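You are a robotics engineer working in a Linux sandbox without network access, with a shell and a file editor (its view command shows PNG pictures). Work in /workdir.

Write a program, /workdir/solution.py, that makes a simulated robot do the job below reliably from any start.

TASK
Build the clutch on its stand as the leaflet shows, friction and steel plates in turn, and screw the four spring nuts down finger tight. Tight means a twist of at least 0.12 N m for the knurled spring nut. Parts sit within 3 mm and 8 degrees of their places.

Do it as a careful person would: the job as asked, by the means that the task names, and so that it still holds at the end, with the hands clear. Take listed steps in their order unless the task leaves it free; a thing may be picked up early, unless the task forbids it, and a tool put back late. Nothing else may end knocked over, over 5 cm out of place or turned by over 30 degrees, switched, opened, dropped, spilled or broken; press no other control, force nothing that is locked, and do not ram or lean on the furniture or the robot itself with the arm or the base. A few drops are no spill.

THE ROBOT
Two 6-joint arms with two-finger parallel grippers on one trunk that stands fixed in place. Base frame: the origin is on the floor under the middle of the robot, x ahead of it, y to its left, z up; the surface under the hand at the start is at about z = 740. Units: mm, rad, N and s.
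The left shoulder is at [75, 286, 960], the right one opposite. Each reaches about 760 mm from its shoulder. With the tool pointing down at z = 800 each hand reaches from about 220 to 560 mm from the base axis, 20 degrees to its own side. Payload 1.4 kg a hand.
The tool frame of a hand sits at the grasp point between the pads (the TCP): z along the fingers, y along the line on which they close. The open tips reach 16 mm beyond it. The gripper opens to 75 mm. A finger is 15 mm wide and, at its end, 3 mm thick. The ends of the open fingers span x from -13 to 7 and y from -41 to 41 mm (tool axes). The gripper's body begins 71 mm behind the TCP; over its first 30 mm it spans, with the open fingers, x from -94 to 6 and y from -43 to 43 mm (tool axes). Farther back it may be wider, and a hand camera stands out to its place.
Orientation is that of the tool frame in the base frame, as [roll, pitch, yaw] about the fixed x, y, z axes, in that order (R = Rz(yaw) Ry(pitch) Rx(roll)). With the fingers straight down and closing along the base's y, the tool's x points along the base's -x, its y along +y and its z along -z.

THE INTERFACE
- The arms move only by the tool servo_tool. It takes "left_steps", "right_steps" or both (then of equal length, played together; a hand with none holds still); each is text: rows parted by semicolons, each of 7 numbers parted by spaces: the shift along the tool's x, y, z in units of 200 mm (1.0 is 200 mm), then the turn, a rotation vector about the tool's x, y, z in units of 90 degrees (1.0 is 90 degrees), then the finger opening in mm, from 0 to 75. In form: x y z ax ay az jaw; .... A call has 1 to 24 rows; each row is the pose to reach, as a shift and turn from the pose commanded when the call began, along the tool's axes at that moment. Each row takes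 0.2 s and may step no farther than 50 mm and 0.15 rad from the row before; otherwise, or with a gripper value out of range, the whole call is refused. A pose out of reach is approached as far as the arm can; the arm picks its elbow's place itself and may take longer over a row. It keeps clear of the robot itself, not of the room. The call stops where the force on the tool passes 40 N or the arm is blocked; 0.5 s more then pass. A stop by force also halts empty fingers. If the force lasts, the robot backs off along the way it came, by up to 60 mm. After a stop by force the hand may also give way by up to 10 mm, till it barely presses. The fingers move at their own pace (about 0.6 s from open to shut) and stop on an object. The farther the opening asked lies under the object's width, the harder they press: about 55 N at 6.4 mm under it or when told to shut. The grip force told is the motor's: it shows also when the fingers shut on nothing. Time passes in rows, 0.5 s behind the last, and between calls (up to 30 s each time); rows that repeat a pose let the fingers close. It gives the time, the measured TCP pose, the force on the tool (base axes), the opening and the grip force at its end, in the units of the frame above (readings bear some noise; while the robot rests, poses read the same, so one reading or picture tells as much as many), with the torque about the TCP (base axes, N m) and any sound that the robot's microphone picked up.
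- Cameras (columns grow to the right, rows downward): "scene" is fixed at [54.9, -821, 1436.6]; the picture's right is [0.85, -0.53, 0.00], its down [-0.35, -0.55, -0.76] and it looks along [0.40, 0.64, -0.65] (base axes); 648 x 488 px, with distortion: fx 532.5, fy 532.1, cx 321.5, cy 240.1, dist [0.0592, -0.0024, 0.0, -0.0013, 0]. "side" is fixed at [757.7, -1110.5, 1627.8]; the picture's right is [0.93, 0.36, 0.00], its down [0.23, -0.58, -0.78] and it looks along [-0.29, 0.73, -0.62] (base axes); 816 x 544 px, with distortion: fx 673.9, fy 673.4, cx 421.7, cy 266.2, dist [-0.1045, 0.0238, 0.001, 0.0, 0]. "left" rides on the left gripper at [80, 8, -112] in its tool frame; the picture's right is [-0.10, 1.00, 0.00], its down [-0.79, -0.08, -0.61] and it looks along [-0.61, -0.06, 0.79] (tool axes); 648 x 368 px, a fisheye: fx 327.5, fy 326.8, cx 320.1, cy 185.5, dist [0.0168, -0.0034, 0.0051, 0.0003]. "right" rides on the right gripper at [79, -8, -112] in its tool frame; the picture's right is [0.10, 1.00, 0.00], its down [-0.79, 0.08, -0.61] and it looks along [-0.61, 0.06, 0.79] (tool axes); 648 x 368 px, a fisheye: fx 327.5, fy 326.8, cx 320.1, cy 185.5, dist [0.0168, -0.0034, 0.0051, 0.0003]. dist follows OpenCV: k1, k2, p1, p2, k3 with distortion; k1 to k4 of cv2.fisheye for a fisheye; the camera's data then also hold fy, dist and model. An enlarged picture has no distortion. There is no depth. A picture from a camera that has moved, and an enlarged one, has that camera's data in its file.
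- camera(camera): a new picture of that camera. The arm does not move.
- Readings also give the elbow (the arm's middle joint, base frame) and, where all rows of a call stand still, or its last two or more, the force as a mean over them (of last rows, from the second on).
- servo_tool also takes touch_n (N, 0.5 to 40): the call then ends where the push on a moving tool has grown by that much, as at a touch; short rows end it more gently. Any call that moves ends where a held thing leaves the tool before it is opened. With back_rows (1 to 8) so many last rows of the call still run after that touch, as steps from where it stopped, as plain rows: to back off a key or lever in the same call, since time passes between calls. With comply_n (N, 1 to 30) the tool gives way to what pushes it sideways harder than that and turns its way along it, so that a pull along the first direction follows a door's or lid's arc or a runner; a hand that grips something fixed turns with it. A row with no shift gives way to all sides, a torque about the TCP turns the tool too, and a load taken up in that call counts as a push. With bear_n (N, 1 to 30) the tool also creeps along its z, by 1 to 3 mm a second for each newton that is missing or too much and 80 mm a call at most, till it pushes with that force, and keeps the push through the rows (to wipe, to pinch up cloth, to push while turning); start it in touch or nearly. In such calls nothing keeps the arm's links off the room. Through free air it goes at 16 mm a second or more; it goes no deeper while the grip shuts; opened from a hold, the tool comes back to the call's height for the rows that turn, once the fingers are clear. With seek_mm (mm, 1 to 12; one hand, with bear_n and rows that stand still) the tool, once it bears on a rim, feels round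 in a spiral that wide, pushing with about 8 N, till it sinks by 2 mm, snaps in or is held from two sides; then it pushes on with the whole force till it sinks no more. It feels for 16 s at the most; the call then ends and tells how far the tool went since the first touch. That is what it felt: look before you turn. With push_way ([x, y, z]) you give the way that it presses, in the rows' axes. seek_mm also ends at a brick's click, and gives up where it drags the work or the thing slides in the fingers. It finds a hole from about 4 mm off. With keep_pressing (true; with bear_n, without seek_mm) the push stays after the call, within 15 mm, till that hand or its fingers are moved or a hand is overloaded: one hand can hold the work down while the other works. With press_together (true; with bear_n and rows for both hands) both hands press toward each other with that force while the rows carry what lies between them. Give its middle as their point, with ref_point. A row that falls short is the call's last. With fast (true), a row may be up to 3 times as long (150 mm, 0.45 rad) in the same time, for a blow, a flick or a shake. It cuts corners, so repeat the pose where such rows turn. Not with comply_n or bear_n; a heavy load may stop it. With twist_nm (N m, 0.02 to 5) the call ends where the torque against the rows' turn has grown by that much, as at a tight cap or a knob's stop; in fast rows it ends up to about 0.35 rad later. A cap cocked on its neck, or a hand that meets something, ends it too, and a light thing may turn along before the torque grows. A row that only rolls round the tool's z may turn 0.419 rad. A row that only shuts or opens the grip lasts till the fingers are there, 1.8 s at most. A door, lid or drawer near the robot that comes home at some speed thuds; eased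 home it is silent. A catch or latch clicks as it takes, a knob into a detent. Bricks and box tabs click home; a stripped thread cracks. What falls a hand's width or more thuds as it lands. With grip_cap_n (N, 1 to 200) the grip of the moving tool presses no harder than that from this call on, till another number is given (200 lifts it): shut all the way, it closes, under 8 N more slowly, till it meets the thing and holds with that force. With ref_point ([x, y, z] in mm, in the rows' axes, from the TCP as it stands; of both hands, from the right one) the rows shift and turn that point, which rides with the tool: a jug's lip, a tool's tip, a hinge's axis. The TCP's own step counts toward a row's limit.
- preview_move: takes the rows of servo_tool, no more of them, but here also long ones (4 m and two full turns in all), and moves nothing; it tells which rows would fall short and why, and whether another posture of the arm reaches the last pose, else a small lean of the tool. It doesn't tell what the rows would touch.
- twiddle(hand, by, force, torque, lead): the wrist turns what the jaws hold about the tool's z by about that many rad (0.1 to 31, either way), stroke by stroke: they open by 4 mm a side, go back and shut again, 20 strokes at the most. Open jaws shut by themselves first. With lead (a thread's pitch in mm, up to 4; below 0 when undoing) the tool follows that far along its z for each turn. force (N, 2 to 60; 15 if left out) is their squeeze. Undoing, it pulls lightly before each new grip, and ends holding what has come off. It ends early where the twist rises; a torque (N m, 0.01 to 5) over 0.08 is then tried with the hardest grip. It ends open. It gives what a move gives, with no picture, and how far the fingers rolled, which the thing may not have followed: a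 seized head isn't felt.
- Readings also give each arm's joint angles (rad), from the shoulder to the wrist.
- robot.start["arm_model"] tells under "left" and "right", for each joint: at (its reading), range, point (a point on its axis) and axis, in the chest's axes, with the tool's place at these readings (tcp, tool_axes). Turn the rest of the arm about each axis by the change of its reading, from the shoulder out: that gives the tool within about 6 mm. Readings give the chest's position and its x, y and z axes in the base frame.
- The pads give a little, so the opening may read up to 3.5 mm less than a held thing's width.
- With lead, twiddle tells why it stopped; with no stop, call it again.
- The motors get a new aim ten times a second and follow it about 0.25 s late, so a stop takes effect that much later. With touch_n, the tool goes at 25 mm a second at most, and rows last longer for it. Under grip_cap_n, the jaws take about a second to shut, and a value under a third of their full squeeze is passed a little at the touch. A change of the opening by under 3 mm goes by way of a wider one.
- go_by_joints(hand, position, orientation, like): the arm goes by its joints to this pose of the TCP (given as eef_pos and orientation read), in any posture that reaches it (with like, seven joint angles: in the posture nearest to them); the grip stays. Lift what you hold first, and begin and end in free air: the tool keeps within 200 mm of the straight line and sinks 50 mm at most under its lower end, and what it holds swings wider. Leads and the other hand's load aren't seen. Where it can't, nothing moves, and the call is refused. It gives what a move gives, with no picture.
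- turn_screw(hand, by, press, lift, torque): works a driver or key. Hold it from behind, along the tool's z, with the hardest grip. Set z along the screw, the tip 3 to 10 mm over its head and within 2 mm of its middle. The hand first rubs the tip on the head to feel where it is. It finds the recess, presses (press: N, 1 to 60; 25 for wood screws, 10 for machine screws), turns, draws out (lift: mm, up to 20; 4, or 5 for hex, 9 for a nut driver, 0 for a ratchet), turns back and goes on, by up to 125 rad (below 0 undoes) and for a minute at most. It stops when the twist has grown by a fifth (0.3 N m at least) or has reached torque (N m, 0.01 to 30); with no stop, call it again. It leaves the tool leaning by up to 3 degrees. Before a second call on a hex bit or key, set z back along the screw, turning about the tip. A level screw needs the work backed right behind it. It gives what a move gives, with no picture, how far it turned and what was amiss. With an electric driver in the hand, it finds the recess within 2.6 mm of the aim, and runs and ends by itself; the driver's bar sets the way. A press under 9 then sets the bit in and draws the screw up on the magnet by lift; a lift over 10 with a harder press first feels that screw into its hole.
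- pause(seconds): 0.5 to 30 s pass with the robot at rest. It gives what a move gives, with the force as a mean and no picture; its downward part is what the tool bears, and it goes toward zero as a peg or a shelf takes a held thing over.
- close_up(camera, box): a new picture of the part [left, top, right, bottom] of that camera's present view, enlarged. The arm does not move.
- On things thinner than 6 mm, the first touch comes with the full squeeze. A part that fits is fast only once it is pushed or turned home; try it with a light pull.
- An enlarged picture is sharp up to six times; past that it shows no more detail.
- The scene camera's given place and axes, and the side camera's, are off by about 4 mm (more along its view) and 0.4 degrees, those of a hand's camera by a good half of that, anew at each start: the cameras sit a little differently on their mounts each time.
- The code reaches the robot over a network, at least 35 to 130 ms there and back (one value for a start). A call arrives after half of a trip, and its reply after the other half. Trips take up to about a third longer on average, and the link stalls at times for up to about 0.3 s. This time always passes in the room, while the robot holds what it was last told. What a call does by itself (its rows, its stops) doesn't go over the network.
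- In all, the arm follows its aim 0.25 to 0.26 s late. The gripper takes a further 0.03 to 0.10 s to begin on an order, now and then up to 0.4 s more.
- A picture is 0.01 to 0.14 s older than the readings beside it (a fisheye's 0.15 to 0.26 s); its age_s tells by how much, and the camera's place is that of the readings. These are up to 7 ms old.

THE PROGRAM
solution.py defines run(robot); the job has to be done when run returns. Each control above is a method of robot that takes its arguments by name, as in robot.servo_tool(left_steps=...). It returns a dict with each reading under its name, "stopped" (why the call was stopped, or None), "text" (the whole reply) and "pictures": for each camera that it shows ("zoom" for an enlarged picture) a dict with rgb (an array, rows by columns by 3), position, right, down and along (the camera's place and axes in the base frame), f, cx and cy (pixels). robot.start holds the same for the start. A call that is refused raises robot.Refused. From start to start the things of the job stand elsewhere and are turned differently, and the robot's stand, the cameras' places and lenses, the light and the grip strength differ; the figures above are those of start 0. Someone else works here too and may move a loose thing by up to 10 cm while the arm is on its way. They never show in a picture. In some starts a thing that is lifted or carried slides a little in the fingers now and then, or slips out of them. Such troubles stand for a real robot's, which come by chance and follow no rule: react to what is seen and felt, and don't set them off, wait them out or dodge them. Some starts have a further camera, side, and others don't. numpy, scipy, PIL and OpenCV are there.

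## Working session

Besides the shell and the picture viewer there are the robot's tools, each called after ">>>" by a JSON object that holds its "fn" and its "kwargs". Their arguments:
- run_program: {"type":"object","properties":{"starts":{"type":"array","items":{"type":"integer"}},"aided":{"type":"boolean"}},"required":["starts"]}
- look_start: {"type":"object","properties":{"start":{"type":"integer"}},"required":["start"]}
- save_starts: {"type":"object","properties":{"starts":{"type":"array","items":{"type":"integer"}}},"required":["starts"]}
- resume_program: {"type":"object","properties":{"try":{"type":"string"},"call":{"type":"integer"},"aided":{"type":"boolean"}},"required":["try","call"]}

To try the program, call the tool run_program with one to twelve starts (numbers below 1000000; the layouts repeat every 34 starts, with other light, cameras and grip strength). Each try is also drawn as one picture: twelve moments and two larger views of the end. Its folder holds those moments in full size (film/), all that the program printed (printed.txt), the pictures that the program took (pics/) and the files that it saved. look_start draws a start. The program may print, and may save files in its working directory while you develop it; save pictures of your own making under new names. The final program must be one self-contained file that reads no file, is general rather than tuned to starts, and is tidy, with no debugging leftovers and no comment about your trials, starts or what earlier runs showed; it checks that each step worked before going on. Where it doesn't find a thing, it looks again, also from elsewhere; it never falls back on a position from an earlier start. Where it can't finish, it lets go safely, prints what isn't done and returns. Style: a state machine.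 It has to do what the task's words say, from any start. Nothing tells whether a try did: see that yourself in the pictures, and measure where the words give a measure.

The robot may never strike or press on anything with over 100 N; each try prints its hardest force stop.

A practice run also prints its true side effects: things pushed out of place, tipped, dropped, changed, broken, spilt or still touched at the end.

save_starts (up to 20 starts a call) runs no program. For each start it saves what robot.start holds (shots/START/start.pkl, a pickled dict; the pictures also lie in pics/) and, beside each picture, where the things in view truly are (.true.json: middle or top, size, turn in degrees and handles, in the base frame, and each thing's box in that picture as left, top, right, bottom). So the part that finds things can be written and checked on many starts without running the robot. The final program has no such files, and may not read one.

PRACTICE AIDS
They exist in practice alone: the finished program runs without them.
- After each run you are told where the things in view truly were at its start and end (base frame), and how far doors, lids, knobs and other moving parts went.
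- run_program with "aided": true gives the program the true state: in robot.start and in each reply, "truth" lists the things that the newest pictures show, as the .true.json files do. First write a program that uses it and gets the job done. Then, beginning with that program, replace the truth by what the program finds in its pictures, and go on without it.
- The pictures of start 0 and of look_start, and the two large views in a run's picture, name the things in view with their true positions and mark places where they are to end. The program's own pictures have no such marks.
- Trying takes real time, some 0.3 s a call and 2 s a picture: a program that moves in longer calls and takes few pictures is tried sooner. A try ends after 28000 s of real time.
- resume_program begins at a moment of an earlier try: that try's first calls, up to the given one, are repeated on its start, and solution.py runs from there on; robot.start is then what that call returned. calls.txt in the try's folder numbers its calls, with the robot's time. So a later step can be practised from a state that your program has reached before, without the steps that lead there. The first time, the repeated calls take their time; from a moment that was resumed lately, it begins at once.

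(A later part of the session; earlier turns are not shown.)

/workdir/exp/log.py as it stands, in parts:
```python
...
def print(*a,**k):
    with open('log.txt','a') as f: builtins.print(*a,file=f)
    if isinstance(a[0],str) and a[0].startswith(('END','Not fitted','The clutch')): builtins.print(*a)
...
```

```bash
cd /workdir; cat src/e_room.py src/h_rig.py
```

```text
# ---------------------------------------------------------------------------
# The room: what stands where, and how much space it leaves the hand.
# ---------------------------------------------------------------------------

BLADE = np.array([(6.5, -60), (6, 15.5), (-4, 15.5), (-94, -42)])  # a finger's outline in the tool's x and z
HAND_BODY = np.array(  # points on the gripper's body, the camera and the wrist
    [(x, y, z) for x in (-94, -44, 8) for y in (-60, -30, 0, 30, 60) for z in (-55, -100)]
    + [(x, y, z) for x, z in ((45, -116), (88, -105), (102, -122), (85, -136)) for y in (-20, -7, 7, 20)]
    + [(-44 + 45 * np.cos(a), 45 * np.sin(a), z) for a in np.arange(6) * np.pi / 3 for z in (-150, -240)])


def pinch_point(tilt, reach):
    """The middle of the pads, in the tool's frame, at reach above their lowest point."""
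    height = BLADE @ -np.array([np.sin(tilt * DEG), np.cos(tilt * DEG)])
    low = height.argmin()
    sides = [np.arange(low, -1, -1), np.arange(low, len(BLADE))]
    x, z = np.mean([[np.interp(height[low] + reach, height[side], BLADE[side, k]) for k in (0, 1)]
                    for side in sides], axis=0)
    return np.array([x, 0, z])


def hand_points(opening):
    """Points on the whole hand, in the tool's frame."""
    along = np.array([0, 0.04, 0.08, 0.13, 0.2, 0.28, 0.36, 0.45, 0.55, 0.7, 0.85, 1])[:, None]
    x, z = np.vstack([BLADE[1] + along * (BLADE[0] - BLADE[1]), BLADE[2] + along * (BLADE[3] - BLADE[2]),
                      np.c_[np.zeros(7), np.linspace(15.5, -44, 7)]]).T
    back = np.interp(-z, [-15.5, 0, 12, 30, 48], [2.6, 5, 7, 14.5, 22])
    blades = [np.c_[x, side * (opening / 2 + y) + 0 * x, z] for side in (-1, 1) for y in (0, back)]
    return np.vstack(blades + [HAND_BODY])


def gap(aside, above):
    """The distance to a solid, from how far a point is beside it and above it. Below 0 is inside."""
    return np.hypot(np.maximum(aside, 0), np.maximum(above, 0)) + np.minimum(np.maximum(aside, above), 0)


def beside(box, points):
    return np.maximum(abs(points[..., 0] - box[0]) - box[2], abs(points[..., 1] - box[1]) - box[3])


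def floor_at(point):
    return BOARD_TOP if beside(BOARD, point) < 0 else TABLE_TOP


class Part:
    def __init__(self, kind, T, match=0.0):
        self.kind, self.T, self.match = kind, T, match

    @property
    def middle(self):
        return carry(self.T, EZ * self.kind.height / 2)

    @property
    def upright(self):
        return tilt_of(self.T) < 12

    @property
    def lean(self):
        """How far it is from standing as it should."""
        return min(tilt_of(self.T), 180 - tilt_of(self.T)) if self.kind in ALIKE else tilt_of(self.T)

    @property
    def level(self):
        """Whether it rests flat on an end or on its side, rather than leans."""
        return abs(wrap(tilt_of(self.T), 90)) < 15

    def doubt(self, level, height, lean, turn):
        """These doubts of its pose, for a fit. A round part that stands has no turn to doubt."""
        return [level, level, height, lean, lean, turn if self.kind.period or self.lean > 12 else 0.2]

    @property
    def heading(self):
        """The yaw of the axis of a part that lies or leans."""
        return np.arctan2(self.T[1, 2], self.T[0, 2]) / DEG

    @property
    def on_stand(self):
        return norm(self.middle[:2]) < 58 and self.skin[:, 2].min() > 6

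    @property
    def skin(self):
        return carry(self.T, self.kind.skin)

    def distance(self, points):
        x, y, z = carry(inv(self.T), points).T
        cx, cy, inner, outer, bottom, top = self.kind.bulk.T[..., None]
        radius = np.hypot(x - cx, y - cy)
        aside = np.maximum(radius - outer, np.where(inner > 0, inner - radius, -np.inf))
        return gap(aside, z - top if self.upright else np.maximum(z - top, bottom - z)).min(0)


class Room:
    """The bench and the parts: loose ones, and those built onto the stand."""

    BASE = 0, 0, 61, 61, BOARD_TOP, 0
    SHAFT = [ring(0, 20.8, 0, 10), ring(0, 8.4, 0, 42.5)]
    ROOMY = 25   # more clearance than this is of no account
    CRUISE = 45  # no loose part is taller, wherever it may have been put

    def __init__(self):
        self.loose, self.built = [], []
        self.trunk = ORIGIN
        self.leaflet = None

    def fitted(self, kind):
        return [part for part in self.built if part.kind is kind]

    @property
    def astray(self):
        """The parts that are on the stand, but are not known to be in their seats."""
        return [part for part in self.loose if part.on_stand]

    @property
    def top(self):
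        return max([self.SHAFT[1][5]] + [part.T[2, 3] + part.kind.height for part in self.built])

    @property
    def assembly(self):
        return alone(STAND) + [(part.kind.shape, part.T) for part in self.built]

    @property
    def fixture(self):
        return self.assembly + alone(TRAY)

    def behind_leaflet(self, points):
        """How far points lie behind the plane of the leaning leaflet, and how far beside it."""
        x, y, z = np.moveaxis(carry(inv(self.leaflet[0]), points), -1, 0)
        return x - 0.34 * z, abs(y) - self.leaflet[1]

    def clearance(self, points, floor):
        """For each set of points, the least distance to the things that rise above floor."""
        shape, points = points.shape[:-1], points.reshape(-1, 3)
        _, y, z = points.T
        own = carry(inv(self.trunk), points)
        shelf = gap(beside(SHELF, own), own[:, 2] - SHELF[5]) - 3
        shoulders = np.hypot(own[:, 0] - 75, abs(own[:, 1]) - 286) - 62
        bins = gap(np.minimum(y + BOARD[3] + 150, BOARD[3] + 45 - y), z - 90)
        least = np.minimum.reduce([shelf, shoulders, bins])
        if floor < TABLE_TOP:
            least = np.minimum(least, z - TABLE_TOP)
        if self.leaflet:
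            behind, aside = self.behind_leaflet(points)
            least = np.minimum(least, gap(np.maximum(-behind, aside), z - 300))
        low = np.flatnonzero(z < 75 + self.ROOMY)
        points, nearest = points[low], least[low]
        x, y, z = points.T
        for box in [BOARD, BLOCK, self.BASE] + RAILS:
            near = (beside(box, points) < self.ROOMY) & (box[5] > floor)
            nearest[near] = np.minimum(nearest[near], gap(beside(box, points[near]), z[near] - box[5]))
        for cx, cy, _, outer, _, top in PEGS + [PEDESTAL] + self.SHAFT:
            nearest = np.minimum(nearest, gap(np.hypot(x - cx, y - cy) - outer, z - top))
        for part in self.loose + self.built:
            cx, cy, cz = part.middle
            near = np.maximum.reduce([abs(x - cx), abs(y - cy), z - cz]) < part.kind.radius + self.ROOMY + 3
            nearest[near] = np.minimum(nearest[near], part.distance(points[near]))
        least[low] = nearest
        return least.reshape(shape).min(-1)

    def space(self, poses, points, floor=-np.inf):
        """The clearance of points that ride with the tool, at each of the poses."""
        poses = np.array(poses).reshape(-1, 4, 4)
        return self.clearance(points @ poses[:, :3, :3].transpose(0, 2, 1) + poses[:, None, :3, 3], floor)

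    def in_sight(self, eye, point):
        """Whether nothing that is tall stands between the eye and the point."""
        line = point + np.arange(60, max(norm(eye - point), 61), 10)[:, None] * unit(eye - point)
        return self.clearance(line[None], BOARD_TOP)[0] > 5

    def route(self, arm, goal, points):
        """Link angles that lead the arm to the pose goal, as low as leaves it clear of the room."""
        def leeway(poses):
            lowest = (poses[:, 2, :3] @ points.T).min(1) + poses[:, 2, 3]
            return np.minimum(self.space(poses, points), lowest - self.CRUISE + 22)

        start, end = arm.tool, arm.angles_for([goal])[0]
        ends = np.array([start, goal])
        needed = leeway(ends) - 1
        best = -np.inf, None
        for rise in (0, 20, 45, 75, 110, 150, 200):
            height = min(start[2, 3], goal[2, 3]) + rise
            path = [arm.links] + [q for T in ends for q in self.above(arm, T, height)] + [end]
            fine = np.vstack([np.linspace(a, b, int(np.abs(b - a).max() / (1.5 * DEG)) + 2)
                              for a, b in zip(path, path[1:])])
            poses = arm.tool_at(fine)
            away = norm(poses[:, None, :3, 3] - ends[:, :3, 3], axis=2)
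            spare = (leeway(poses) - np.minimum((needed + away / 4).min(1), 22)).min()
            if spare >= 0:
                return path[1:]
            if spare > best[0]:
                best = spare, path[1:]
        if best[0] < -12:
            raise Unreachable("no clear way for the arm")
        return best[1]

    @staticmethod
    def above(arm, T, height):
        """The link angles, if any, for a pose that high over T, drawn in or out as far as reach demands."""
        if height < T[2, 3] + 5:
            return []
        outward = carry(spin(arm.bearing(T[:3, 3])), EX)
        lift = EZ * (height - T[2, 3])
        q, spare = arm.solve([pose(lift + outward * d) @ T for d in (0, -15, 15, -30, 30, -50, -80, -120)])
        return list(q[spare > 0][:1])


# ---------------------------------------------------------------------------
# The two arms in the room: getting about, and learning how the arms sit.
# ---------------------------------------------------------------------------

class Rig:
    """One arm works while the other is parked at its side."""

    SIGHT = np.array([-np.sin(22 * DEG), 0, np.cos(22 * DEG)])  # the camera's clearest way past the fingertips
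    PARKING = {"left": hand_pose((250, 420, 1010), 30), "right": hand_pose((200, -560, 1000), -60)}

    def __init__(self, robot):
        self.robot = robot
        self.arms = self.right, self.left = Arm(robot, "right"), Arm(robot, "left")
        self.arm = self.right
        self.room = Room()
        self.room.trunk = self.arm.calibrated
        self.held = self.hold = None  # the part in the hand, and its pose in the tool's frame
        self.sightings = []

    @property
    def builder(self):
        return min(self.arms, key=lambda arm: norm(arm.span(np.zeros(3))))

    def points(self, jaw=None):
        """Points on the hand and on what it holds."""
        points = hand_points(max(jaw or 0, self.arm.opening))
        return np.vstack([points, carry(self.hold, self.held.kind.skin)]) if self.held else points

    def go(self, goal, jaw=None):
        self.arm.rush(self.room.route(self.arm, goal, self.points(jaw)), jaw)

    def park(self):
        self.arm.frame = self.arm.calibrated
        self.go(self.arm.frame @ self.PARKING[self.arm.side])

    def use(self, arm):
        if arm is not self.arm:
            self.park()
            self.arm = arm

    def first_clear(self, poses, jaw=None, needed=10, point=None):
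        """The first of the poses that is in reach and clear of the room; if may be, with the point in sight."""
        clear = []
        for T in np.array(poses)[self.arm.solve(poses)[1] > 0]:
            if self.room.space(T, self.points(jaw))[0] > needed:
                if point is None or self.room.in_sight((T @ self.arm.mount)[:3, 3], point):
                    return T
                clear.append(T)
        if not clear:
            raise Unreachable("no clear pose is within reach")
        return clear[0]

    def over(self, tool, height, jaw=None, needed=6, point=None):
        """A clear pose about that high over the tool pose, drawn back as far as reach demands."""
        back = carry(spin(self.arm.bearing(tool[:3, 3])), -EX)
        poses = [pose(height * more * (EZ + share * back)) @ tool
                 for more in (1, 1.4, 0.7) for share in (0, 0.3, -0.3, 0.6, 1)]
        return self.first_clear(poses, jaw, needed, point)

    def face(self, point, distance, yaw=None, tilt=5, jaw=None):
        """Brings the camera to look at a point from that far, about as yaw and tilt say."""
        self.arm.frame = self.arm.calibrated
        bearing = self.arm.bearing(point)
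        yaw = bearing if yaw is None else yaw
        turns = wrap(bearing - yaw) * np.array([0, 0.3, 0.6, 1, 1, 1, 1, 1]) + [0, 0, 0, 0, -35, 35, -70, 70]
        stances = [(far, turn, more) for far in (1, 1.15, 0.88, 1.35) for turn in turns
                   for more in (0, 10, -10, 20, -20, 30, -30, 40) if -30 < tilt + more < 50]
        stances.sort(key=lambda stance: 6 * abs(stance[0] - 1) + abs(stance[1]) / 45 + abs(stance[2]) / 20)
        poses = [hand_pose(point, yaw + turn, tilt + more) @ pose(-self.arm.mount[:3, 3] - far * distance * self.SIGHT)
                 for far, turn, more in stances]
        self.go(self.first_clear(poses, jaw, 12, point), jaw)

    def stand_back(self):
        self.face(40 * EZ, 340, jaw=75)

    def home(self, view, body, pivot, doubt, span, grain=0.8, least=0.2):
        """Corrects where the arm is thought to be, by a body in view whose place is known."""
        correction, fit = register(view, body, pivot, doubt, span, grain, least)
        self.arm.frame = correction @ self.arm.frame
        return fit.match > least

    def find_stand(self):
        """Looks over the bench for the stand's red base, and moves the frame of the work to it."""
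        for x, y in ((0, 0), (0, -220), (0, 220), (-150, -110), (-150, 110), (140, 0)):
            self.face(np.array([x, y, 0.0]), 380)
            view = self.arm.look()
            red = view.rgb[..., 0] > 1.55 * view.rgb[..., 1:].max(2) + 5
            _, _, boxes, centres = cv2.connectedComponentsWithStats(red.astype(np.uint8))
            for k in np.argsort(-boxes[1:, 4])[:2] + 1:
                guess = pose(view.at_height(centres[k], 0)[0])
                fit = locate(view, alone(STAND), guess, [30, 30, 12, 6, 6, 20], 30, range(-40, 50, 10), 2.5, 8)
                if fit.match > 0.3 and fit.count > 150:
                    frame = inv(pose(fit.T[:3, 3]) @ spin(wrap(yaw_of(fit.T), 90))) @ self.arm.frame
                    for arm in self.arms:
                        arm.frame = arm.calibrated = self.room.trunk = frame
                    return
        raise Trouble("the stand is not to be seen")

    def calibrate(self):
        """Views the stand from several postures, to learn how far the arm's links lie from their readings."""
        arm, origin = self.arm, np.zeros(3)
        stances = (0, 10, 0), (-35, 20, 10), (35, 20, -10), (0, -10, 0), (-50, 0, -15), (50, 0, 15), (0, 35, 0)
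        for yaw, tilt, lean in stances:
            poses = np.array([hand_pose(origin, arm.bearing(origin) + yaw * k, tilt + more, lean * k) @ pose((x, 0, -z))
                              for more in (0, 10, 20) for k in (1, 0.6) for x, z in ((40, 135), (60, 190))])
            q, spare = arm.solve(poses)
            if spare.max() > 0:
                arm.rush([q[np.argmax(spare > 0)]])
                view = arm.look(10 * EZ, 125 if self.sighted(arm) < 2 else 100)
                rough = scan(view, alone(STAND), [spin(a) for a in (-6, 0, 6)], 70, 3, 2)[:3]
                fit = best_of(refine(view, alone(STAND), guess.T, guess.T, [20, 20, 20, 5, 5, 5],
                                     (24, 16, 10, 6, 3, 2, 2)) for guess in rough or [Fit(ORIGIN)])
                if fit.match > 0.3:
                    self.sightings.append((arm, arm.links, inv(view.eye) @ fit.T, origin, 1))
                    self.adjust()
        if self.sighted(arm) < 2:
            raise Trouble("the %s camera does not see the stand well" % arm.side)

    def sighted(self, arm):
        return sum(sighting[0] is arm for sighting in self.sightings)

    def adjust(self):
        """Chooses the arms' errors and the stand's place so that all sightings of the bench agree.

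        A sighting is an arm, its link angles, the stand's pose as its camera saw it, the point
        that was looked at, and a weight.
        """
        def frames(x):
            return [inv(pose(x[18:21]) @ spin(x[21])) @ pose(shift) for shift in (x[6:9], x[15:18])]

        def residuals(x):
            errors = [x[:18] / np.tile([1, 1, 1, 4, 4, 4, 3, 3, 3], 2)]
            for arm, frame, offsets in zip(self.arms, frames(x), (x[:6], x[9:15])):
                for hand, links, seen, pivot, weight in self.sightings:
                    if hand is arm:
                        T = frame @ arm.chain.tool(links + offsets * DEG) @ arm.mount @ seen @ pose(pivot)
                        errors.append(weight * step_to(pose(pivot), T) / np.repeat([2, 0.4 * DEG], 3))
            return np.concatenate(errors)

        stand = inv(self.room.trunk)
        first = np.r_[self.right.offsets / DEG, 0, 0, 0, self.left.offsets / DEG, 0, 0, 0, stand[:3, 3], yaw_of(stand)]
        x = least_squares(residuals, first, loss="soft_l1", x_scale=1.0).x
        for arm, frame, offsets in zip(self.arms, frames(x), (x[:6], x[9:15])):
            arm.offsets, arm.frame, arm.calibrated = offsets * DEG, frame, frame
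        self.room.trunk = inv(pose(x[18:21]) @ spin(x[21]))
```

```bash
cd /workdir; cat src/d_arm.py; cat exp/log.py; cat rs; cat st
```

```text
# ---------------------------------------------------------------------------
# One arm: soft joints with friction, read at the motors, and a camera on the hand.
# ---------------------------------------------------------------------------

class Trouble(Exception):
    """A step did not work out."""


class Unreachable(Trouble):
    """The arm can't get to a pose, and has not tried."""


class Arm:
    FRICTION = np.array([0.33, 0.9, 0.8, 0.7, 0.45, 0.4]) * DEG  # how far each joint trails its aim
    QUIVER = np.array([0.35, 0.9, -0.75, 0.6, 0.45, 0.4]) * DEG  # a wobble that frees the joints of it
    BACKLASH = np.array([0.14, 0, 0, 0, 0, 0.08]) * DEG          # how far each link trails its motor
    SWING = 2, 2, 1.7, 1.4, 1.1, 0.7, 0
    WIDE = 140, 0, 507, 367

    def __init__(self, robot, side):
        start = robot.start
        self.robot, self.side = robot, side
        self.chain = Chain(start["arm_model"][side], np.array(start["chest position"]))
        self.q = self.chain.zero
        self.play, self.sag = np.zeros(6), np.zeros(6)
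        self.read(start)
        self.aim = self.q.copy()
        self.jaw = float(np.clip(self.opening, 0, 75))
        self.offsets = np.zeros(6)
        self.calibrated = self.frame = pose((-480, 0, -766))
        picture = start["pictures"].get(side) or robot.camera(camera=side)["pictures"][side]
        self.mount = inv(self.chain.tool(self.q)) @ eye_of(picture)
        self.lens = picture["f"], np.array([picture["cx"], picture["cy"]]), np.array(picture["rgb"].shape[1::-1])

    def read(self, reply):
        R = Rotation.from_euler("xyz", reply[self.side + "_orientation"]).as_matrix()
        rough = np.array(reply[self.side + "_joint angles"])[Chain.JOINTS]
        q, reached = self.chain.solve(pose(reply[self.side + "_eef_pos"], R)[None], rough)
        q = q[0] if reached[0] and np.abs(q[0] - rough).max() < DEG else rough
        self.play = np.clip(self.play - (q - self.q), -self.BACKLASH, self.BACKLASH)
        self.q = q
        self.opening = reply[self.side + "_opening"]
        self.squeeze = reply[self.side + "_gripper_force"]
        self.force = np.array(reply[self.side + "_ft_force"])
        self.torque = np.array(reply[self.side + "_ft_torque"])

    @property
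    def links(self):
        return self.q + self.play

    @property
    def tool(self):
        return self.tool_at(self.links)

    def tool_at(self, links):
        return self.frame @ self.chain.tool(links + self.offsets)

    def span(self, point):
        """The level vector from the arm's base to the point."""
        return (point - carry(self.frame, self.chain.points[0])) * (1, 1, 0)

    def bearing(self, point):
        dx, dy, _ = self.span(point)
        return np.arctan2(dy, dx) / DEG

    def solve(self, targets, seed=None):
        """Link angles that bring the true tool to the targets, and the degrees to spare at the limits."""
        targets = inv(self.frame) @ np.array(targets).reshape(-1, 4, 4)
        q, reached = self.chain.solve(targets, None if seed is None else seed + self.offsets)
        q -= self.offsets
        elbow = self.chain.frames(q)[1][:, 1:4]
        bend = np.arccos((unit(elbow[:, 1] - elbow[:, 0]) * unit(elbow[:, 2] - elbow[:, 1])).sum(1).clip(-1, 1))
        spare = np.minimum(np.minimum(q - self.chain.low, self.chain.high - q).min(1) / DEG - 3, bend / DEG - 22)
        return q, np.where(reached, spare, -90)

    def angles_for(self, targets):
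        for seed in (self.links, None):
            q, spare = self.solve(targets, seed)
            if spare.min() > -2:
                return q
        raise Unreachable("a pose is out of reach")

    def send(self, aims, jaws=None, **options):
        """Plays joint aims as rows, splitting steps that are too long. Tells why it stopped, if it did."""
        jaws = np.broadcast_to(self.jaw if jaws is None else np.clip(jaws, 0, 75), len(aims))
        limit = np.array([47, 0.14]) * (3 if options.get("fast") else 1)
        rows, last = [], self.aim
        for aim, jaw in zip(aims, jaws):
            count = 1
            while True:
                piece = np.linspace(last, aim, count + 1)
                T = self.chain.tool(piece)
                step = inv(T[:-1]) @ T[1:]
                length = max(norm(step[:, :3, 3], axis=1).max() / limit[0],
                             norm(rotvec(step[:, :3, :3]), axis=1).max() / limit[1])
                if length <= 1:
                    break
                count = max(count + 1, int(count * length))
            rows += [(q, jaw) for q in piece[1:]]
            last = aim
        for first in range(0, len(rows), 24):
            batch = rows[first:first + 24]
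            steps = inv(self.chain.tool(self.aim)) @ self.chain.tool(np.array([q for q, _ in batch]))
            numbers = np.c_[steps[:, :3, 3] / 200, rotvec(steps[:, :3, :3]) / (np.pi / 2), [j for _, j in batch]]
            text = "; ".join(" ".join("%.6f" % x for x in row) for row in numbers)
            reply = self.robot.servo_tool(**{self.side + "_steps": text}, **options)
            self.read(reply)
            self.aim, self.jaw = batch[-1]
            stopped = reply["stopped"] or ("out of reach" in reply["text"] and "out of reach")
            if stopped:
                self.aim = self.q.copy()
                return stopped
        return None

    def move(self, aims, jaws=None, **options):
        stopped = self.send(aims, jaws, **options)
        if stopped:
            raise Trouble(stopped)

    def grip(self, jaw, **options):
        self.move([self.aim] * 2, jaw, **options)

    def line(self, target, count):
        """Link angles along the straight line to target."""
        start = self.tool
        return self.angles_for([nudged(start, step_to(start, target) * k / count) for k in range(1, count + 1)])

    def rush(self, path, jaw=None):
        """Goes along the link angles to within a few mm, aiming beyond each by the joints' friction."""
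        path = np.array(path)
        ways = np.clip(np.diff(np.vstack([self.links, path]), axis=0) / (0.5 * DEG), -1, 1)
        self.move(np.repeat(path + self.sag + ways * self.FRICTION, 2, axis=0), jaw)

    def quiver(self, path, jaw=None):
        """Goes along the link angles, one to a row, with a wobble that dies away at the end."""
        swing = np.r_[np.full(len(path), self.SWING[0]), self.SWING]
        swing[-2::-2] *= -1
        path = np.vstack([path] + [path[-1]] * len(self.SWING))
        self.move(path + self.sag + swing[:, None] * self.QUIVER, jaw)
        self.play = np.zeros(6)

    def glide(self, target, jaw=None, pace=10):
        """Goes straight toward target, and tells how far from it the tool came to rest."""
        self.quiver(self.line(target, int(np.clip(norm(target[:3, 3] - self.tool[:3, 3]) / pace + 1, 1, 16))), jaw)
        return self.tool[:3, 3] - target[:3, 3]

    def settle(self, target, within=(0.8, 1.0), jaw=None, tries=4, gain=0.6):
        """Comes to within so many mm, level and in height, of a target in free air."""
        goal = self.angles_for([target])[0]
        for _ in range(tries):
            long_way = norm(target[:3, 3] - self.tool[:3, 3]) > 8
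            miss = self.glide(target, jaw)
            if norm(miss) > 50:
                raise Trouble("something is in the hand's way")
            self.aim = self.aim - (0.9 if norm(miss) > 5 else 0.25 if long_way else gain) * (goal - self.links)
            if norm(miss[:2]) < within[0] and abs(miss[2]) < within[1]:
                break
        return miss

    def nodded(self, links, height):
        """The link angles after the shoulder alone has raised the tool by height."""
        reach = norm(self.span(self.tool_at(links)[:3, 3])) - 20
        return links - np.eye(6)[1] * height / reach

    def poised(self, tool, height):
        """The pose from which a dip by height leads to the tool pose."""
        return self.tool_at(self.nodded(self.angles_for([tool])[0], height))

    def dip(self, depth, slack=True):
        """Lowers the tool by the shoulder alone, so that friction holds the other joints where they are."""
        before = self.tool[2, 3]
        first = self.aim + np.eye(6)[1] * self.FRICTION[1] * slack
        self.move(np.linspace(first, self.nodded(first, -depth), 5))
        return before - self.tool[2, 3]

    def sink(self, height):
        """Dips the tool to a height, or till it rests on something. Tells how far above that height it is."""
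        self.dip(max(self.tool[2, 3] - height - 1.2, 0))
        if self.tool[2, 3] > height + 1:
            self.dip(min(self.tool[2, 3] - height + 0.5, 4), False)
        return self.tool[2, 3] - height

    def lower(self, target):
        """Goes straight down to target, stage by stage and with no wobble, as far as nothing holds the tool up."""
        path = self.line(target, int(max(self.tool[2, 3] - target[2, 3], 0) / 6) + 1)
        ways = np.clip((path[-1] - self.links) / (0.5 * DEG), -1, 1)
        for q in path:
            self.move([q + self.sag + ways * self.FRICTION] * 2)
            if self.tool[2, 3] > self.tool_at(q)[2, 3] + 7:
                break

    def ease(self):
        """Takes the shoulder's push off what the tool rests on, without raising the tool."""
        aim = self.aim.copy()
        aim[1] = min(aim[1], self.q[1] + self.sag[1] + self.FRICTION[1] / 2)
        self.move([aim] * 2)

    def arc(self, start, centre, angle, pace):
        """Joint aims that swing the tool from start about the upright line through centre, pace degrees a row."""
        angles = np.linspace(0, angle, max(int(np.ceil(abs(angle) / pace)), 1) + 1)
        path = self.angles_for([turned(start, a, centre) for a in angles])
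        return list(path + np.clip(np.gradient(path, axis=0) / (0.4 * DEG), -1, 1) * self.FRICTION)

    def look(self, point=None, radius=None):
        """An enlarged picture of the ball about point, or of the middle of the camera's view."""
        tool = self.tool
        eye, box = tool @ self.mount, self.WIDE
        if point is not None:
            f, centre, size = self.lens
            local = carry(inv(eye), point)
            middle = centre + f * np.arctan2(norm(local[:2]), local[2]) * unit(local[:2])
            half = np.clip(f * np.arctan(radius / norm(local)), 54, size[1] / 2 - 1)
            middle = np.clip(middle, half, size - 1 - half)
            box = np.r_[middle - half, middle + half]
        picture = self.robot.close_up(camera=self.side, box=[int(x) for x in box])["pictures"]["zoom"]
        hand = [(shape, tool @ T) for shape, T in fingers(self.opening) + alone(PALM)]
        return View(picture, eye, hand + [(TRUNK, self.frame)])

    def find_fingers(self):
        """Learns from the open fingers' outline how the camera sits on the hand."""
        view = self.look()
        view.eye, view.hand, body = self.mount, [], fingers(75)
        rough = scan(view, body, [ORIGIN], 7, 0.5)[0]
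        fit = refine(view, body, rough.T, ORIGIN, [3, 3, 3, 0.3, 0.3, 0.3], (6, 4, 3, 2, 2))
        if fit.match > 0.4:
            self.mount = inv(fit.T) @ self.mount
        return fit.match > 0.4


# ----- development only: logging, snapshots, resuming -----
import json,glob
NAMES={'bronze bush':BUSH,'clutch basket':BASKET,'thrust washer':WASHER,'clutch hub':HUB,'friction plate':FRICTION_PLATE,'steel plate':STEEL_PLATE,'pressure plate':PRESSURE_PLATE,'release bearing':BEARING,'clutch spring':SPRING,'lifter pin':PIN,'knurled spring nut':NUT}
import builtins
def print(*a,**k):
    with open('log.txt','a') as f: builtins.print(*a,file=f)
    if isinstance(a[0],str) and a[0].startswith(('END','Not fitted','The clutch')): builtins.print(*a)
class G: job=None; t0=time.time(); S=None; last=99; stop=None
def caller(skip=('home','see_clutch','held_at','w')):
    import sys
    f=sys._getframe(2); out=[]
    while f and len(out)<2:
        if f.f_code.co_name not in skip and not f.f_code.co_name.startswith('<'): out.append(f.f_code.co_name)
        f=f.f_back
    return '<'.join(out)
def true_of(kind,near,r=60):
    T=G.job.robot.truth
    if not T: return ''
    for t in T:
        if G.S is None and t['name']=='thrust washer': G.S=np.array([t['centre'][0]+187,t['centre'][1]-112,766.]); G.job.S=G.S
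    if G.S is None: return ''
    c=[(np.array(t['centre'])-G.S,t) for t in T if NAMES.get(t['name']) is kind]
    c=sorted([x for x in c if norm(x[0]-near)<r],key=lambda x:norm(x[0]-near))[:1]
    return ' '.join('TRUE %s y%.0f t%.0f'%(p-EZ*kind.height/2,t['yaw'],t['tilt']) for p,t in c)
_look=Arm.look
def w(self,*a):
    v=_look(self,*a); j=G.job
    if j is not None:
        v.n=j.robot.n; p=j.robot.last['pictures']['zoom']
        cv2.imwrite('L%04d.jpg'%v.n,p['rgb'][...,::-1],[cv2.IMWRITE_JPEG_QUALITY,96,cv2.IMWRITE_JPEG_SAMPLING_FACTOR,cv2.IMWRITE_JPEG_SAMPLING_FACTOR_444])
        pickle.dump(dict(f=v.f,cx=v.centre[0],cy=v.centre[1],eye=v.eye,tool=self.tool,frame=self.frame,opening=self.opening,who=caller(),side=self.side,
            held=j.held and (j.held.kind.name,j.hold),built=[(q.kind.name,q.T) for q in j.room.built],loose=[(q.kind.name,q.T,q.match) for q in j.room.loose],leaflet=j.room.leaflet,truth=j.robot.truth,args=a),open('L%04d.pk'%v.n,'wb'))
    return v
Arm.look=w
_register=register
def w(view,*a,**k):
    C,f=_register(view,*a,**k); j=G.job; s=''
    if j.held: T=C@j.arm.tool@j.hold; s='held %s %s'%(T[:3,3],true_of(j.held.kind,T[:3,3]))
    print('   L%d %s m=%.2f n=%d'%(view.n,caller(),f.match,f.count),step_to(pose(a[1]),f.T)/[1,1,1,DEG,DEG,DEG],s); return C,f
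register=w
def wrapm(cls,name,after):
    old=getattr(cls,name)
    def w(self,*a,**k):
        before=dict(hold=getattr(self,'hold',None),T=[p.T for p in G.job.room.built]); r=old(self,*a,**k); after(self,r,before,*a,**k); return r
    setattr(cls,name,w)
def pp(p): return '%s%s t%.0f y%.0f m%.2f'%(p.kind.name.replace(' ','_'),p.middle.round(),tilt_of(p.T),yaw_of(p.T) if p.upright else p.heading,p.match)
wrapm(Fitter,'see_hold',lambda s,r,b:print('   L%d hold'%s.robot.n,step_to(s.arm.tool@b['hold'],s.held.T)/[1,1,1,DEG,DEG,DEG],'tilt %.1f open %.1f sq %.0f'%(tilt_of(s.held.T),s.arm.opening,s.arm.squeeze),true_of(s.held.kind,s.held.T[:3,3])))
wrapm(Fitter,'see_site',lambda s,r,b,*a:s.room.fitted(BASKET) and print('   mate',*['%s %s %s'%(m.name[:6],show(p.T)[[0,1,5]],true_of(m,EZ*30)[5:]) for m in (BASKET,HUB,BEARING) for p in s.room.fitted(m)]))
_locate=locate
def w(view,*a,**k):
    f=_locate(view,*a,**k)
    if caller().startswith('home_on_part'): print('   L%d part m=%.2f n=%d'%(view.n,f.match,f.count),step_to(a[1],f.T)[:3])
    return f
locate=w
wrapm(Fitter,'has_slid',lambda s,r,b,v:r and print('   SLID'))
wrapm(Fitter,'line_up',lambda s,r,b,goal,*a:print('   lined up',goal[:3,3],step_to(goal,s.arm.tool@s.hold)/[1,1,1,DEG,DEG,DEG]))
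wrapm(Arm,'lower',lambda s,r,b,T:print('   lower left',(s.tool-T)[:3,3],s.force))
wrapm(Arm,'sink',lambda s,r,b,h:print('   sink left %.1f'%r,s.force))
wrapm(Fitter,'stroke',lambda s,r,b,start,post,angle,jaw,*a,**k:print('   stroke jaw %.0f'%jaw,r,'yaw %.0f of %.0f..%.0f'%(hand_yaw(s.arm.tool),hand_yaw(start),hand_yaw(start)-angle),(s.arm.tool-nut_pose(post,hand_yaw(s.arm.tool),hand_tilt(start)))[:3,3],'open %.1f sq %.0f tz %.2f'%(s.arm.opening,s.arm.squeeze,s.arm.torque[2]),s.arm.force,[l for l in s.robot.last['text'].split('\n') if 'sound' in l] or ''))
wrapm(Job,'notice',lambda s,r,b,v:print('   L%d found'%v.n,'; '.join(pp(p) for p in r)))
_let_go=Fitter.let_go
def w(s,gap):
    T=s.arm.tool@s.hold; print('   let go at',T[:3,3],'tilt %.0f'%tilt_of(T),s.arm.force); _let_go(s,gap)
Fitter.let_go=w
_find_placed=find_placed
def w(view,step,seat):
    f=_find_placed(view,step,seat); print('   L%d placed m=%.2f n=%d'%(view.n,f.match,f.count),step_to(seat,f.T)/[1,1,1,DEG,DEG,DEG],true_of(step.kind,f.T[:3,3]+EZ*step.kind.height/2,30)); return f
find_placed=w
def drive(j,state):
    G.job=j; G.S=getattr(j,'S',None)
    while state is not State.DONE:
        j.n=j.robot.n; j.state=state.name; dump(j,'s%04d_%s.pkl'%(j.n,state.name))
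        if len(j.room.built)>=G.last or G.stop and G.stop(j,state): print('STOP'); break
        extra=''
        if state in(State.LOOK,State.PICK):
            p=j.plan; T=p.part.T@p.grasp.local; extra='%s %s r%.0f yaw %.0f tilt %.0f w%.0f%s %s'%(p.arm.side,pp(p.part),p.rating,hand_yaw(T),hand_tilt(T),p.grasp.width,' stage' if p.spot is not None else '',true_of(p.part.kind,p.part.middle,25))
        print('[%d] t%.0f w%.0f #%d %s'%(j.n,j.robot.t,time.time()-G.t0,len(j.room.built),state.name),extra,flush=True)
        was=state; state=j.advance(state)
        if was is State.SURVEY: print('   known','; '.join(pp(p) for p in j.room.loose),'leaflet',show(j.room.leaflet[0])[[0,1,5]],round(j.room.leaflet[1]))
        if was is State.PREPARE: print('   calib',show(inv(j.room.trunk)),len(j.sightings),[a.offsets/DEG for a in j.arms])
    print('END built %d calls %d t %.0f wall %.0f cpu %.0f'%(len(j.room.built),j.robot.n,j.robot.t,time.time()-G.t0,time.process_time()))
def resume(robot,run,call):
    path=sorted(glob.glob('/workdir/runs/%03d_*/s%04d_*.pkl'%(run,call)),key=os.path.getmtime)[0] if isinstance(run,int) else sorted(glob.glob('/workdir/runs/%s/s%04d_*.pkl'%(run,call)),key=os.path.getmtime)[0]
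    robot=Rec(robot,call); j=load(open(path,'rb').read(),robot); G.job=j; G.S=getattr(j,'S',None); return j,State[j.state]
def run(robot):
    robot=Rec(robot); G.t0=time.time(); drive(Job(robot),State.PREPARE)
#!/bin/bash
# rs run call [troubles] [last]: build a program that resumes there
cat > exp/x.py <<P

def run(robot):
    j,s=resume(robot,'$1',$2); G.t0=time.time(); G.last=${4:-99}; G.stop=lambda j,s: j.troubles>${3:-99}
    drive(j,s)
P
python3 build.py exp/dev.py exp/log.py exp/x.py
#!/bin/bash
# st runs...: only the troubles and the ends
for r in "$@"; do echo "== $r"; python3 - $r <<'P'
import sys,re
n='';out=[]
for l in open('/workdir/runs/%s/log.txt'%sys.argv[1]):
    if l.startswith('['): n=' '.join(l.split()[:1]+l.split()[3:4])
    if l.startswith('[') and 'STAGE' in l: out.append(n+' stage')
    elif 'stopped' in l and 'twist' not in l or 'SLID' in l or re.match('[A-Z]',l): out.append(n+' '+l.strip()[:110])
print('; '.join(out))
P
done
```

```bash
cd /workdir; grep -n "PIN\|NUT\|ALIKE\|FLUTES" src/b_shapes.py | head -30; sed -n '/^class Kind/,/^$/p' src/b_shapes.py; cat exp/r14.py; cat exp/L.py; cat exp/p1.py; cat exp/dev.py | head -80
```

```text
189:FLUTES = 24  # round a nut
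229:NUT = Kind("spring nut", Shape([ring(2.6, 8, 0, 11.2), ring(3.2, 7.4, 1, 11.8)], circles=[(0, 0, 3.3, 0)], spacing=0.8),
231:PIN = Kind("lifter pin", Shape([ring(0, 5.65, 1, 11.2), ring(0, 9, 11.2, 19.2), ring(0, 4.75, 0, 5)], spacing=0.8),
234:ALIKE = BUSH, WASHER, BEARING, SPRING  # at both ends
class Kind:
    """A sort of part. Its origin is the middle of its underside.

import sys,glob
src=sys.argv[1]
exec(open('/workdir/exp/L.py').read().replace("exec(open('/workdir/lib.py').read())","exec(open('/workdir/lib.py').read().replace('/workdir/src/','/workdir/%s/'))"%src))
NAMES={'bronze bush':BUSH,'clutch basket':BASKET,'thrust washer':WASHER,'clutch hub':HUB,'friction plate':FRICTION_PLATE,'steel plate':STEEL_PLATE,'pressure plate':PRESSURE_PLATE,'release bearing':BEARING,'clutch spring':SPRING,'lifter pin':PIN}
for run in sorted(glob.glob('runs/039_*')):
    r=run[5:]; n0=int(r[9:])%34; TT={}
    for f in glob.glob(f'/workdir/shots/{n0}/pics/*.true.json'):
        for t in json.load(open(f))['things']: TT[(t['name'],tuple(t['centre']))]=t
    TT=list(TT.values()); w=[t for t in TT if t['name']=='thrust washer'][0]['centre']; S=np.array([w[0]+187,w[1]-112,766.])
    first=int(sorted(glob.glob(run+'/s*_CHOOSE.pkl'))[0].split('/s')[-1][:4])
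    ns=[n for n in looks(r,'glance') if n<=first]
    later=[n for n in looks(r) if n>first]; leaf=load_look(r,later[0])[1].leaflet
    j=Job.__new__(Job); j.room=None
    for n in ns:
        v,room,held,d=load_look(r,n)
        if j.room is None: j.room=room; room.leaflet=leaf
        register(v,room.fixture,v.at_height(v.project(carry(d['tool'],[[0,0,0]])+0*EZ),BOARD_TOP)[0] if 0 else v.eye[:3,3]+370*(d['tool'][:3,:3]@Rig.SIGHT),[10,10,4,1,1,1.5],25,1.5)
        j.notice(v)
    out=[]; left=list(j.room.loose)
    for t in TT:
        if t['name'] not in NAMES: continue
        c=np.array(t['centre'])-S; m=[p for p in left if p.kind is NAMES[t['name']] and norm((p.middle-c)[:2])<14]
        if m: left.remove(m[0])
        else: out.append('MISS %s%s'%(t['name'],c[:2]))
    print(r[9:],len(ns),'nuts',sum(p.kind is NUT for p in left),*out,*['EXTRA %s%s m%.2f'%(p.kind.name,p.middle.round(),p.match) for p in left if p.kind is not NUT])
"""dev: load a saved look"""
exec(open('/workdir/lib.py').read())
KINDS={k.name:k for k in (BUSH,BASKET,WASHER,HUB,FRICTION_PLATE,STEEL_PLATE,PRESSURE_PLATE,BEARING,SPRING,NUT,PIN)}
def load_look(run,n):
    f='/workdir/runs/%s/L%04d'%(run,n); d=pickle.load(open(f+'.pk','rb')); d['rgb']=cv2.imread(f+'.jpg')[...,::-1]
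    v=View(d,d['eye'],[(sh,d['tool']@T) for sh,T in fingers(d['opening'])+alone(PALM)]+[(TRUNK,d['frame'])])
    room=Room(); room.leaflet=d['leaflet']; room.trunk=d['frame']
    room.built=[Part(KINDS[k],T) for k,T in d['built']]; room.loose=[Part(KINDS[k],T,m) for k,T,m in d['loose']]
    held=d['held'] and Part(KINDS[d['held'][0]],d['tool']@d['held'][1])
    return v,room,held,d
def looks(run,who=''):
    out=[]
    for f in sorted(glob.glob('/workdir/runs/%s/L*.pk'%run)):
        if who in pickle.load(open(f,'rb'))['who']: out.append(int(f[-7:-3]))
    return out
exec(open('/workdir/exp/kd.py').read())
class Rob:
    def __init__(s,st): s.start=st
def setup(n):
    st=pickle.load(open(f'/workdir/shots/{n}/start.pkl','rb')); T={}
    for f in glob.glob(f'/workdir/shots/{n}/pics/*.true.json'):
        j=json.load(open(f)); j=j if isinstance(j,list) else j['things']
        for t in j: T[(t['name'],tuple(t['centre']))]=t
    T=list(T.values()); w=[t for t in T if t['name']=='thrust washer'][0]['centre']; S=np.array([w[0]+187,w[1]-112,766.])
    arms=[Arm(Rob(st),s) for s in ('right','left')]
    for a in arms: a.frame=pose(-S)
    room=Room(); room.trunk=pose(-S); room.leaflet=pose([max([150]+[t['centre'][0]-S[0]+40 for t in T]),0,-26]),230
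    for t in T:
        k=NAMES[t['name']]
        if 15<t['tilt']%90<60 and t['tilt']<70 or 110<t['tilt']<170:
            c=np.array(t['centre'])-S; t['tilt']=min(t['tilt'],180-t['tilt']); t['yaw']=180 if c[0]<-215 else 0 if c[0]>85 else 90*np.sign(c[1])
        room.loose.append(Part(k,pose(np.array(t['centre'])-S)@spin(t['yaw'])@pose(R=rot(EY*t['tilt']*DEG))@pose(-EZ*k.height/2),.6))
    return S,arms,room
if __name__=='__main__':
  for n in map(int,sys.argv[1:]):
    S,arms,room=setup(n); builder=min(arms,key=lambda a:norm(a.span(np.zeros(3)))); out=[]; t0=time.time()
    for p in [p for p in room.loose if not p.kind.large and p.kind is not BUSH and norm(p.middle)<200 and hemmed_in(arms,room,p)]:
        b=max([make_plan(room,a,builder,STEPS[0],p,[]) for a in arms],key=lambda p:p.rating)
        if b.grasp is None: out.append('**early NOPLAN %s %s**'%(p.kind.name,p.middle.round())); continue
        T=b.spot@inv(b.grasp.local); m=Part(p.kind,T).middle; tool=p.T@b.grasp.local
        out.append('{%s %s %s t%.0f %.0f>%.0f @%.0f,%.0f res%.0f r%.0f}'%(p.kind.name,p.middle.round(),b.arm.side[0],tilt_of(p.T),hand_tilt(tool),hand_tilt(b.spot),m[0],m[1],tilt_of(T),b.rating))
        p.T=pose([*m[:2],-16]) if abs(tilt_of(T)-90)>50 else T
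    for step in STEPS:
        if step.kind is NUT: room.loose.append(Part(NUT,pose([-90,100,-16])))
        for move in range(4):
            P=[make_plan(room,a,builder,step,p,[]) for p in room.loose if p.kind is step.kind for a in arms]
            if not P: out.append('(%s?)'%step.kind.name); break
            b=max(P,key=lambda p:p.rating)
            if b.grasp is None: out.append('**%s NOPLAN %s t%.0f**'%(step.kind.name,b.part.middle.round(),tilt_of(b.part.T))); room.loose.remove(b.part); break
            room.loose.remove(b.part); tool=b.part.T@b.grasp.local
            if b.spot is None:
                out.append('%s%s%.0f/%.0f'%(step.kind.name.split()[-1][:2] if not step.kind.large else step.kind.name[:2],b.arm.side[0].upper(),hand_tilt(tool),b.rating)); break
            T=b.spot@inv(b.grasp.local); m=Part(step.kind,T).middle; lean=tilt_of(T) if step.kind is PIN else min(tilt_of(T),180-tilt_of(T))
            out.append('[%s %s t%.0f %.0f>%.0f @%.0f,%.0f res%.0f r%.0f]'%(step.kind.name,b.arm.side[0],tilt_of(b.part.T),hand_tilt(tool),hand_tilt(b.spot),m[0],m[1],lean,b.rating))
            if lean<40: T=pose([*m[:2],-16+6.5*(step.kind in PLATES)])@spin(yaw_of(T))
            else: T=pose([*m[:2],-16+step.kind.radius-(step.kind is PIN)])@spin(np.arctan2(T[1,2],T[0,2])/DEG)@pose(R=rot(EY*(76 if step.kind is PIN else 90)*DEG))@pose(-EZ*step.kind.height/2)
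            room.loose.append(Part(step.kind,T))
        room.built.append(Part(step.kind,step.datum(room)@step.places(room)[0]))
    print(n,S[:2],builder.side,' '.join(out),'%.0fs'%(time.time()-t0),flush=True)


import pickle,os,base64,zlib,io,time
np.set_printoptions(precision=1,suppress=True,linewidth=220)
class Rec:
    """logs calls; n counts them as calls.txt does"""
    def __init__(s,r,n=0): s.r=r; s.start=r.start; s.Refused=r.Refused; s.n=n; s.t=0; s.truth=r.start.get('truth'); s.log=[]
    def __getattr__(s,name):
        if name.startswith('__'): raise AttributeError
        def call(**kw):
            r=getattr(s.r,name)(**kw); s.n+=1; s.t=r.get('t',s.t); s.last=r
            if r.get('pictures') and r.get('truth'): s.truth=r['truth']
            if r.get('stopped'): print('  [%d] stopped:'%s.n,r['stopped'])
            return r
        return call
def dump(job,name):
    rob=job.robot
    class P(pickle.Pickler):
        def persistent_id(s,o):
            if o is rob: return 'robot'
            if isinstance(o,(Kind,Shape)): return [k for k,v in globals().items() if v is o][0]
            if isinstance(o,type) and o.__name__ in globals() and o.__module__==Kind.__module__: return o.__name__
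    b=io.BytesIO(); P(b,2).dump(job); open(name,'wb').write(b.getvalue())
def load(data,robot):
    class U(pickle.Unpickler):
        def persistent_load(s,k): return robot if k=='robot' else globals()[k]
    return U(io.BytesIO(data)).load()
def overlay(view,items,name):
    im=np.clip(view.rgb*1.2,0,255).astype(np.uint8)
    for body,T in items:
        P,px,n=view.outline(body,T)
        if not len(P): continue
        off,st=view.nearest_edges(px,n,2)
        for u,o,s in zip(px,off,st):
            x,y=np.round(u).astype(int); im[y:y+2,x:x+2]=(0,255,0) if s>0 and abs(o)<1.0 else (255,0,255)
    cv2.imwrite(name+'.jpg',im[...,::-1])
def show(T): return step_to(np.eye(4),T)/[1,1,1,DEG,DEG,DEG]
```

```bash
cd /workdir; python3 - <<'P'
import glob,re,collections
D=collections.defaultdict(list)
for f in sorted(glob.glob('runs/039_*/log.txt')):
    st='';kind=''
    for l in open(f):
        if l.startswith('['):
            w=l.split(); st=w[4]
            if st=='PICK': kind=w[6].split('[')[0]; n=w[0]
        if st=='PICK' and 'sink left' in l:
            v=float(l.split()[2]); fz=float(re.findall(r'[-\d.]+',l.split('[')[1])[2])
            D[kind].append((v,fz,f[14:16]+n))
for k,v in D.items():
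    v.sort(); print(k,len(v),'median %.1f'%v[len(v)//2][0],'min',v[0],'top',v[-4:])
P
```

```text
bush 15 median -0.6 min (-3.0, -0.3, '34[47]') top [(0.2, 0.7, '35[41]'), (0.2, 0.7, '63[49]'), (0.3, 1.2, '51[77]'), (0.4, 0.7, '38[70]')]
basket 11 median -0.2 min (-1.6, -0.1, '35[77]') top [(0.2, 1.2, '63[83]'), (0.4, 0.1, '41[110]'), (0.5, -0.2, '54[106]'), (0.8, 1.2, '42[102]')]
thrust_washer 10 median -0.1 min (-2.2, -0.8, '54[166]') top [(0.2, 1.0, '51[168]'), (0.3, 0.1, '41[149]'), (0.3, 0.2, '38[141]'), (0.5, 1.1, '49[138]')]
hub 11 median -0.8 min (-1.7, 0.5, '43[167]') top [(-0.0, -0.2, '35[307]'), (0.2, 0.1, '42[175]'), (0.6, 0.6, '63[145]'), (0.9, 1.7, '43[145]')]
friction_plate 38 median 0.1 min (-3.3, 0.8, '54[245]') top [(3.4, 7.0, '42[368]'), (3.7, 1.4, '54[364]'), (3.7, 2.0, '41[407]'), (3.7, 4.2, '41[387]')]
steel_plate 21 median -0.5 min (-3.0, 0.4, '35[378]') top [(0.1, 0.7, '49[307]'), (0.2, 0.9, '54[328]'), (0.4, 0.8, '34[229]'), (1.4, 1.3, '41[330]')]
pressure_plate 10 median -0.1 min (-2.2, 1.1, '34[344]') top [(0.0, 0.8, '38[345]'), (0.3, 0.6, '49[360]'), (0.5, 0.4, '35[542]'), (1.5, 0.3, '63[329]')]
release_bearing 14 median -0.9 min (-1.6, 1.4, '42[505]') top [(-0.4, -0.1, '51[424]'), (-0.3, 0.8, '63[365]'), (0.2, 0.6, '54[578]'), (3.3, 9.9, '49[401]')]
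spring 53 median -0.3 min (-2.9, 1.4, '38[408]') top [(0.9, 2.6, '63[558]'), (1.0, 2.0, '63[591]'), (2.0, 4.1, '54[783]'), (2.2, 5.5, '41[519]')]
spring_nut 58 median 0.1 min (-1.7, 2.1, '49[893]') top [(1.0, 2.3, '41[921]'), (1.2, 4.7, '51[877]'), (2.3, 4.4, '43[833]'), (6.2, 38.4, '34[612]')]
lifter_pin 6 median -1.3 min (-2.7, 0.7, '41[1141]') top [(-1.4, 0.4, '43[930]'), (-1.3, 6.3, '63[1152]'), (0.3, 0.2, '51[983]'), (0.4, 1.5, '38[949]')]
```

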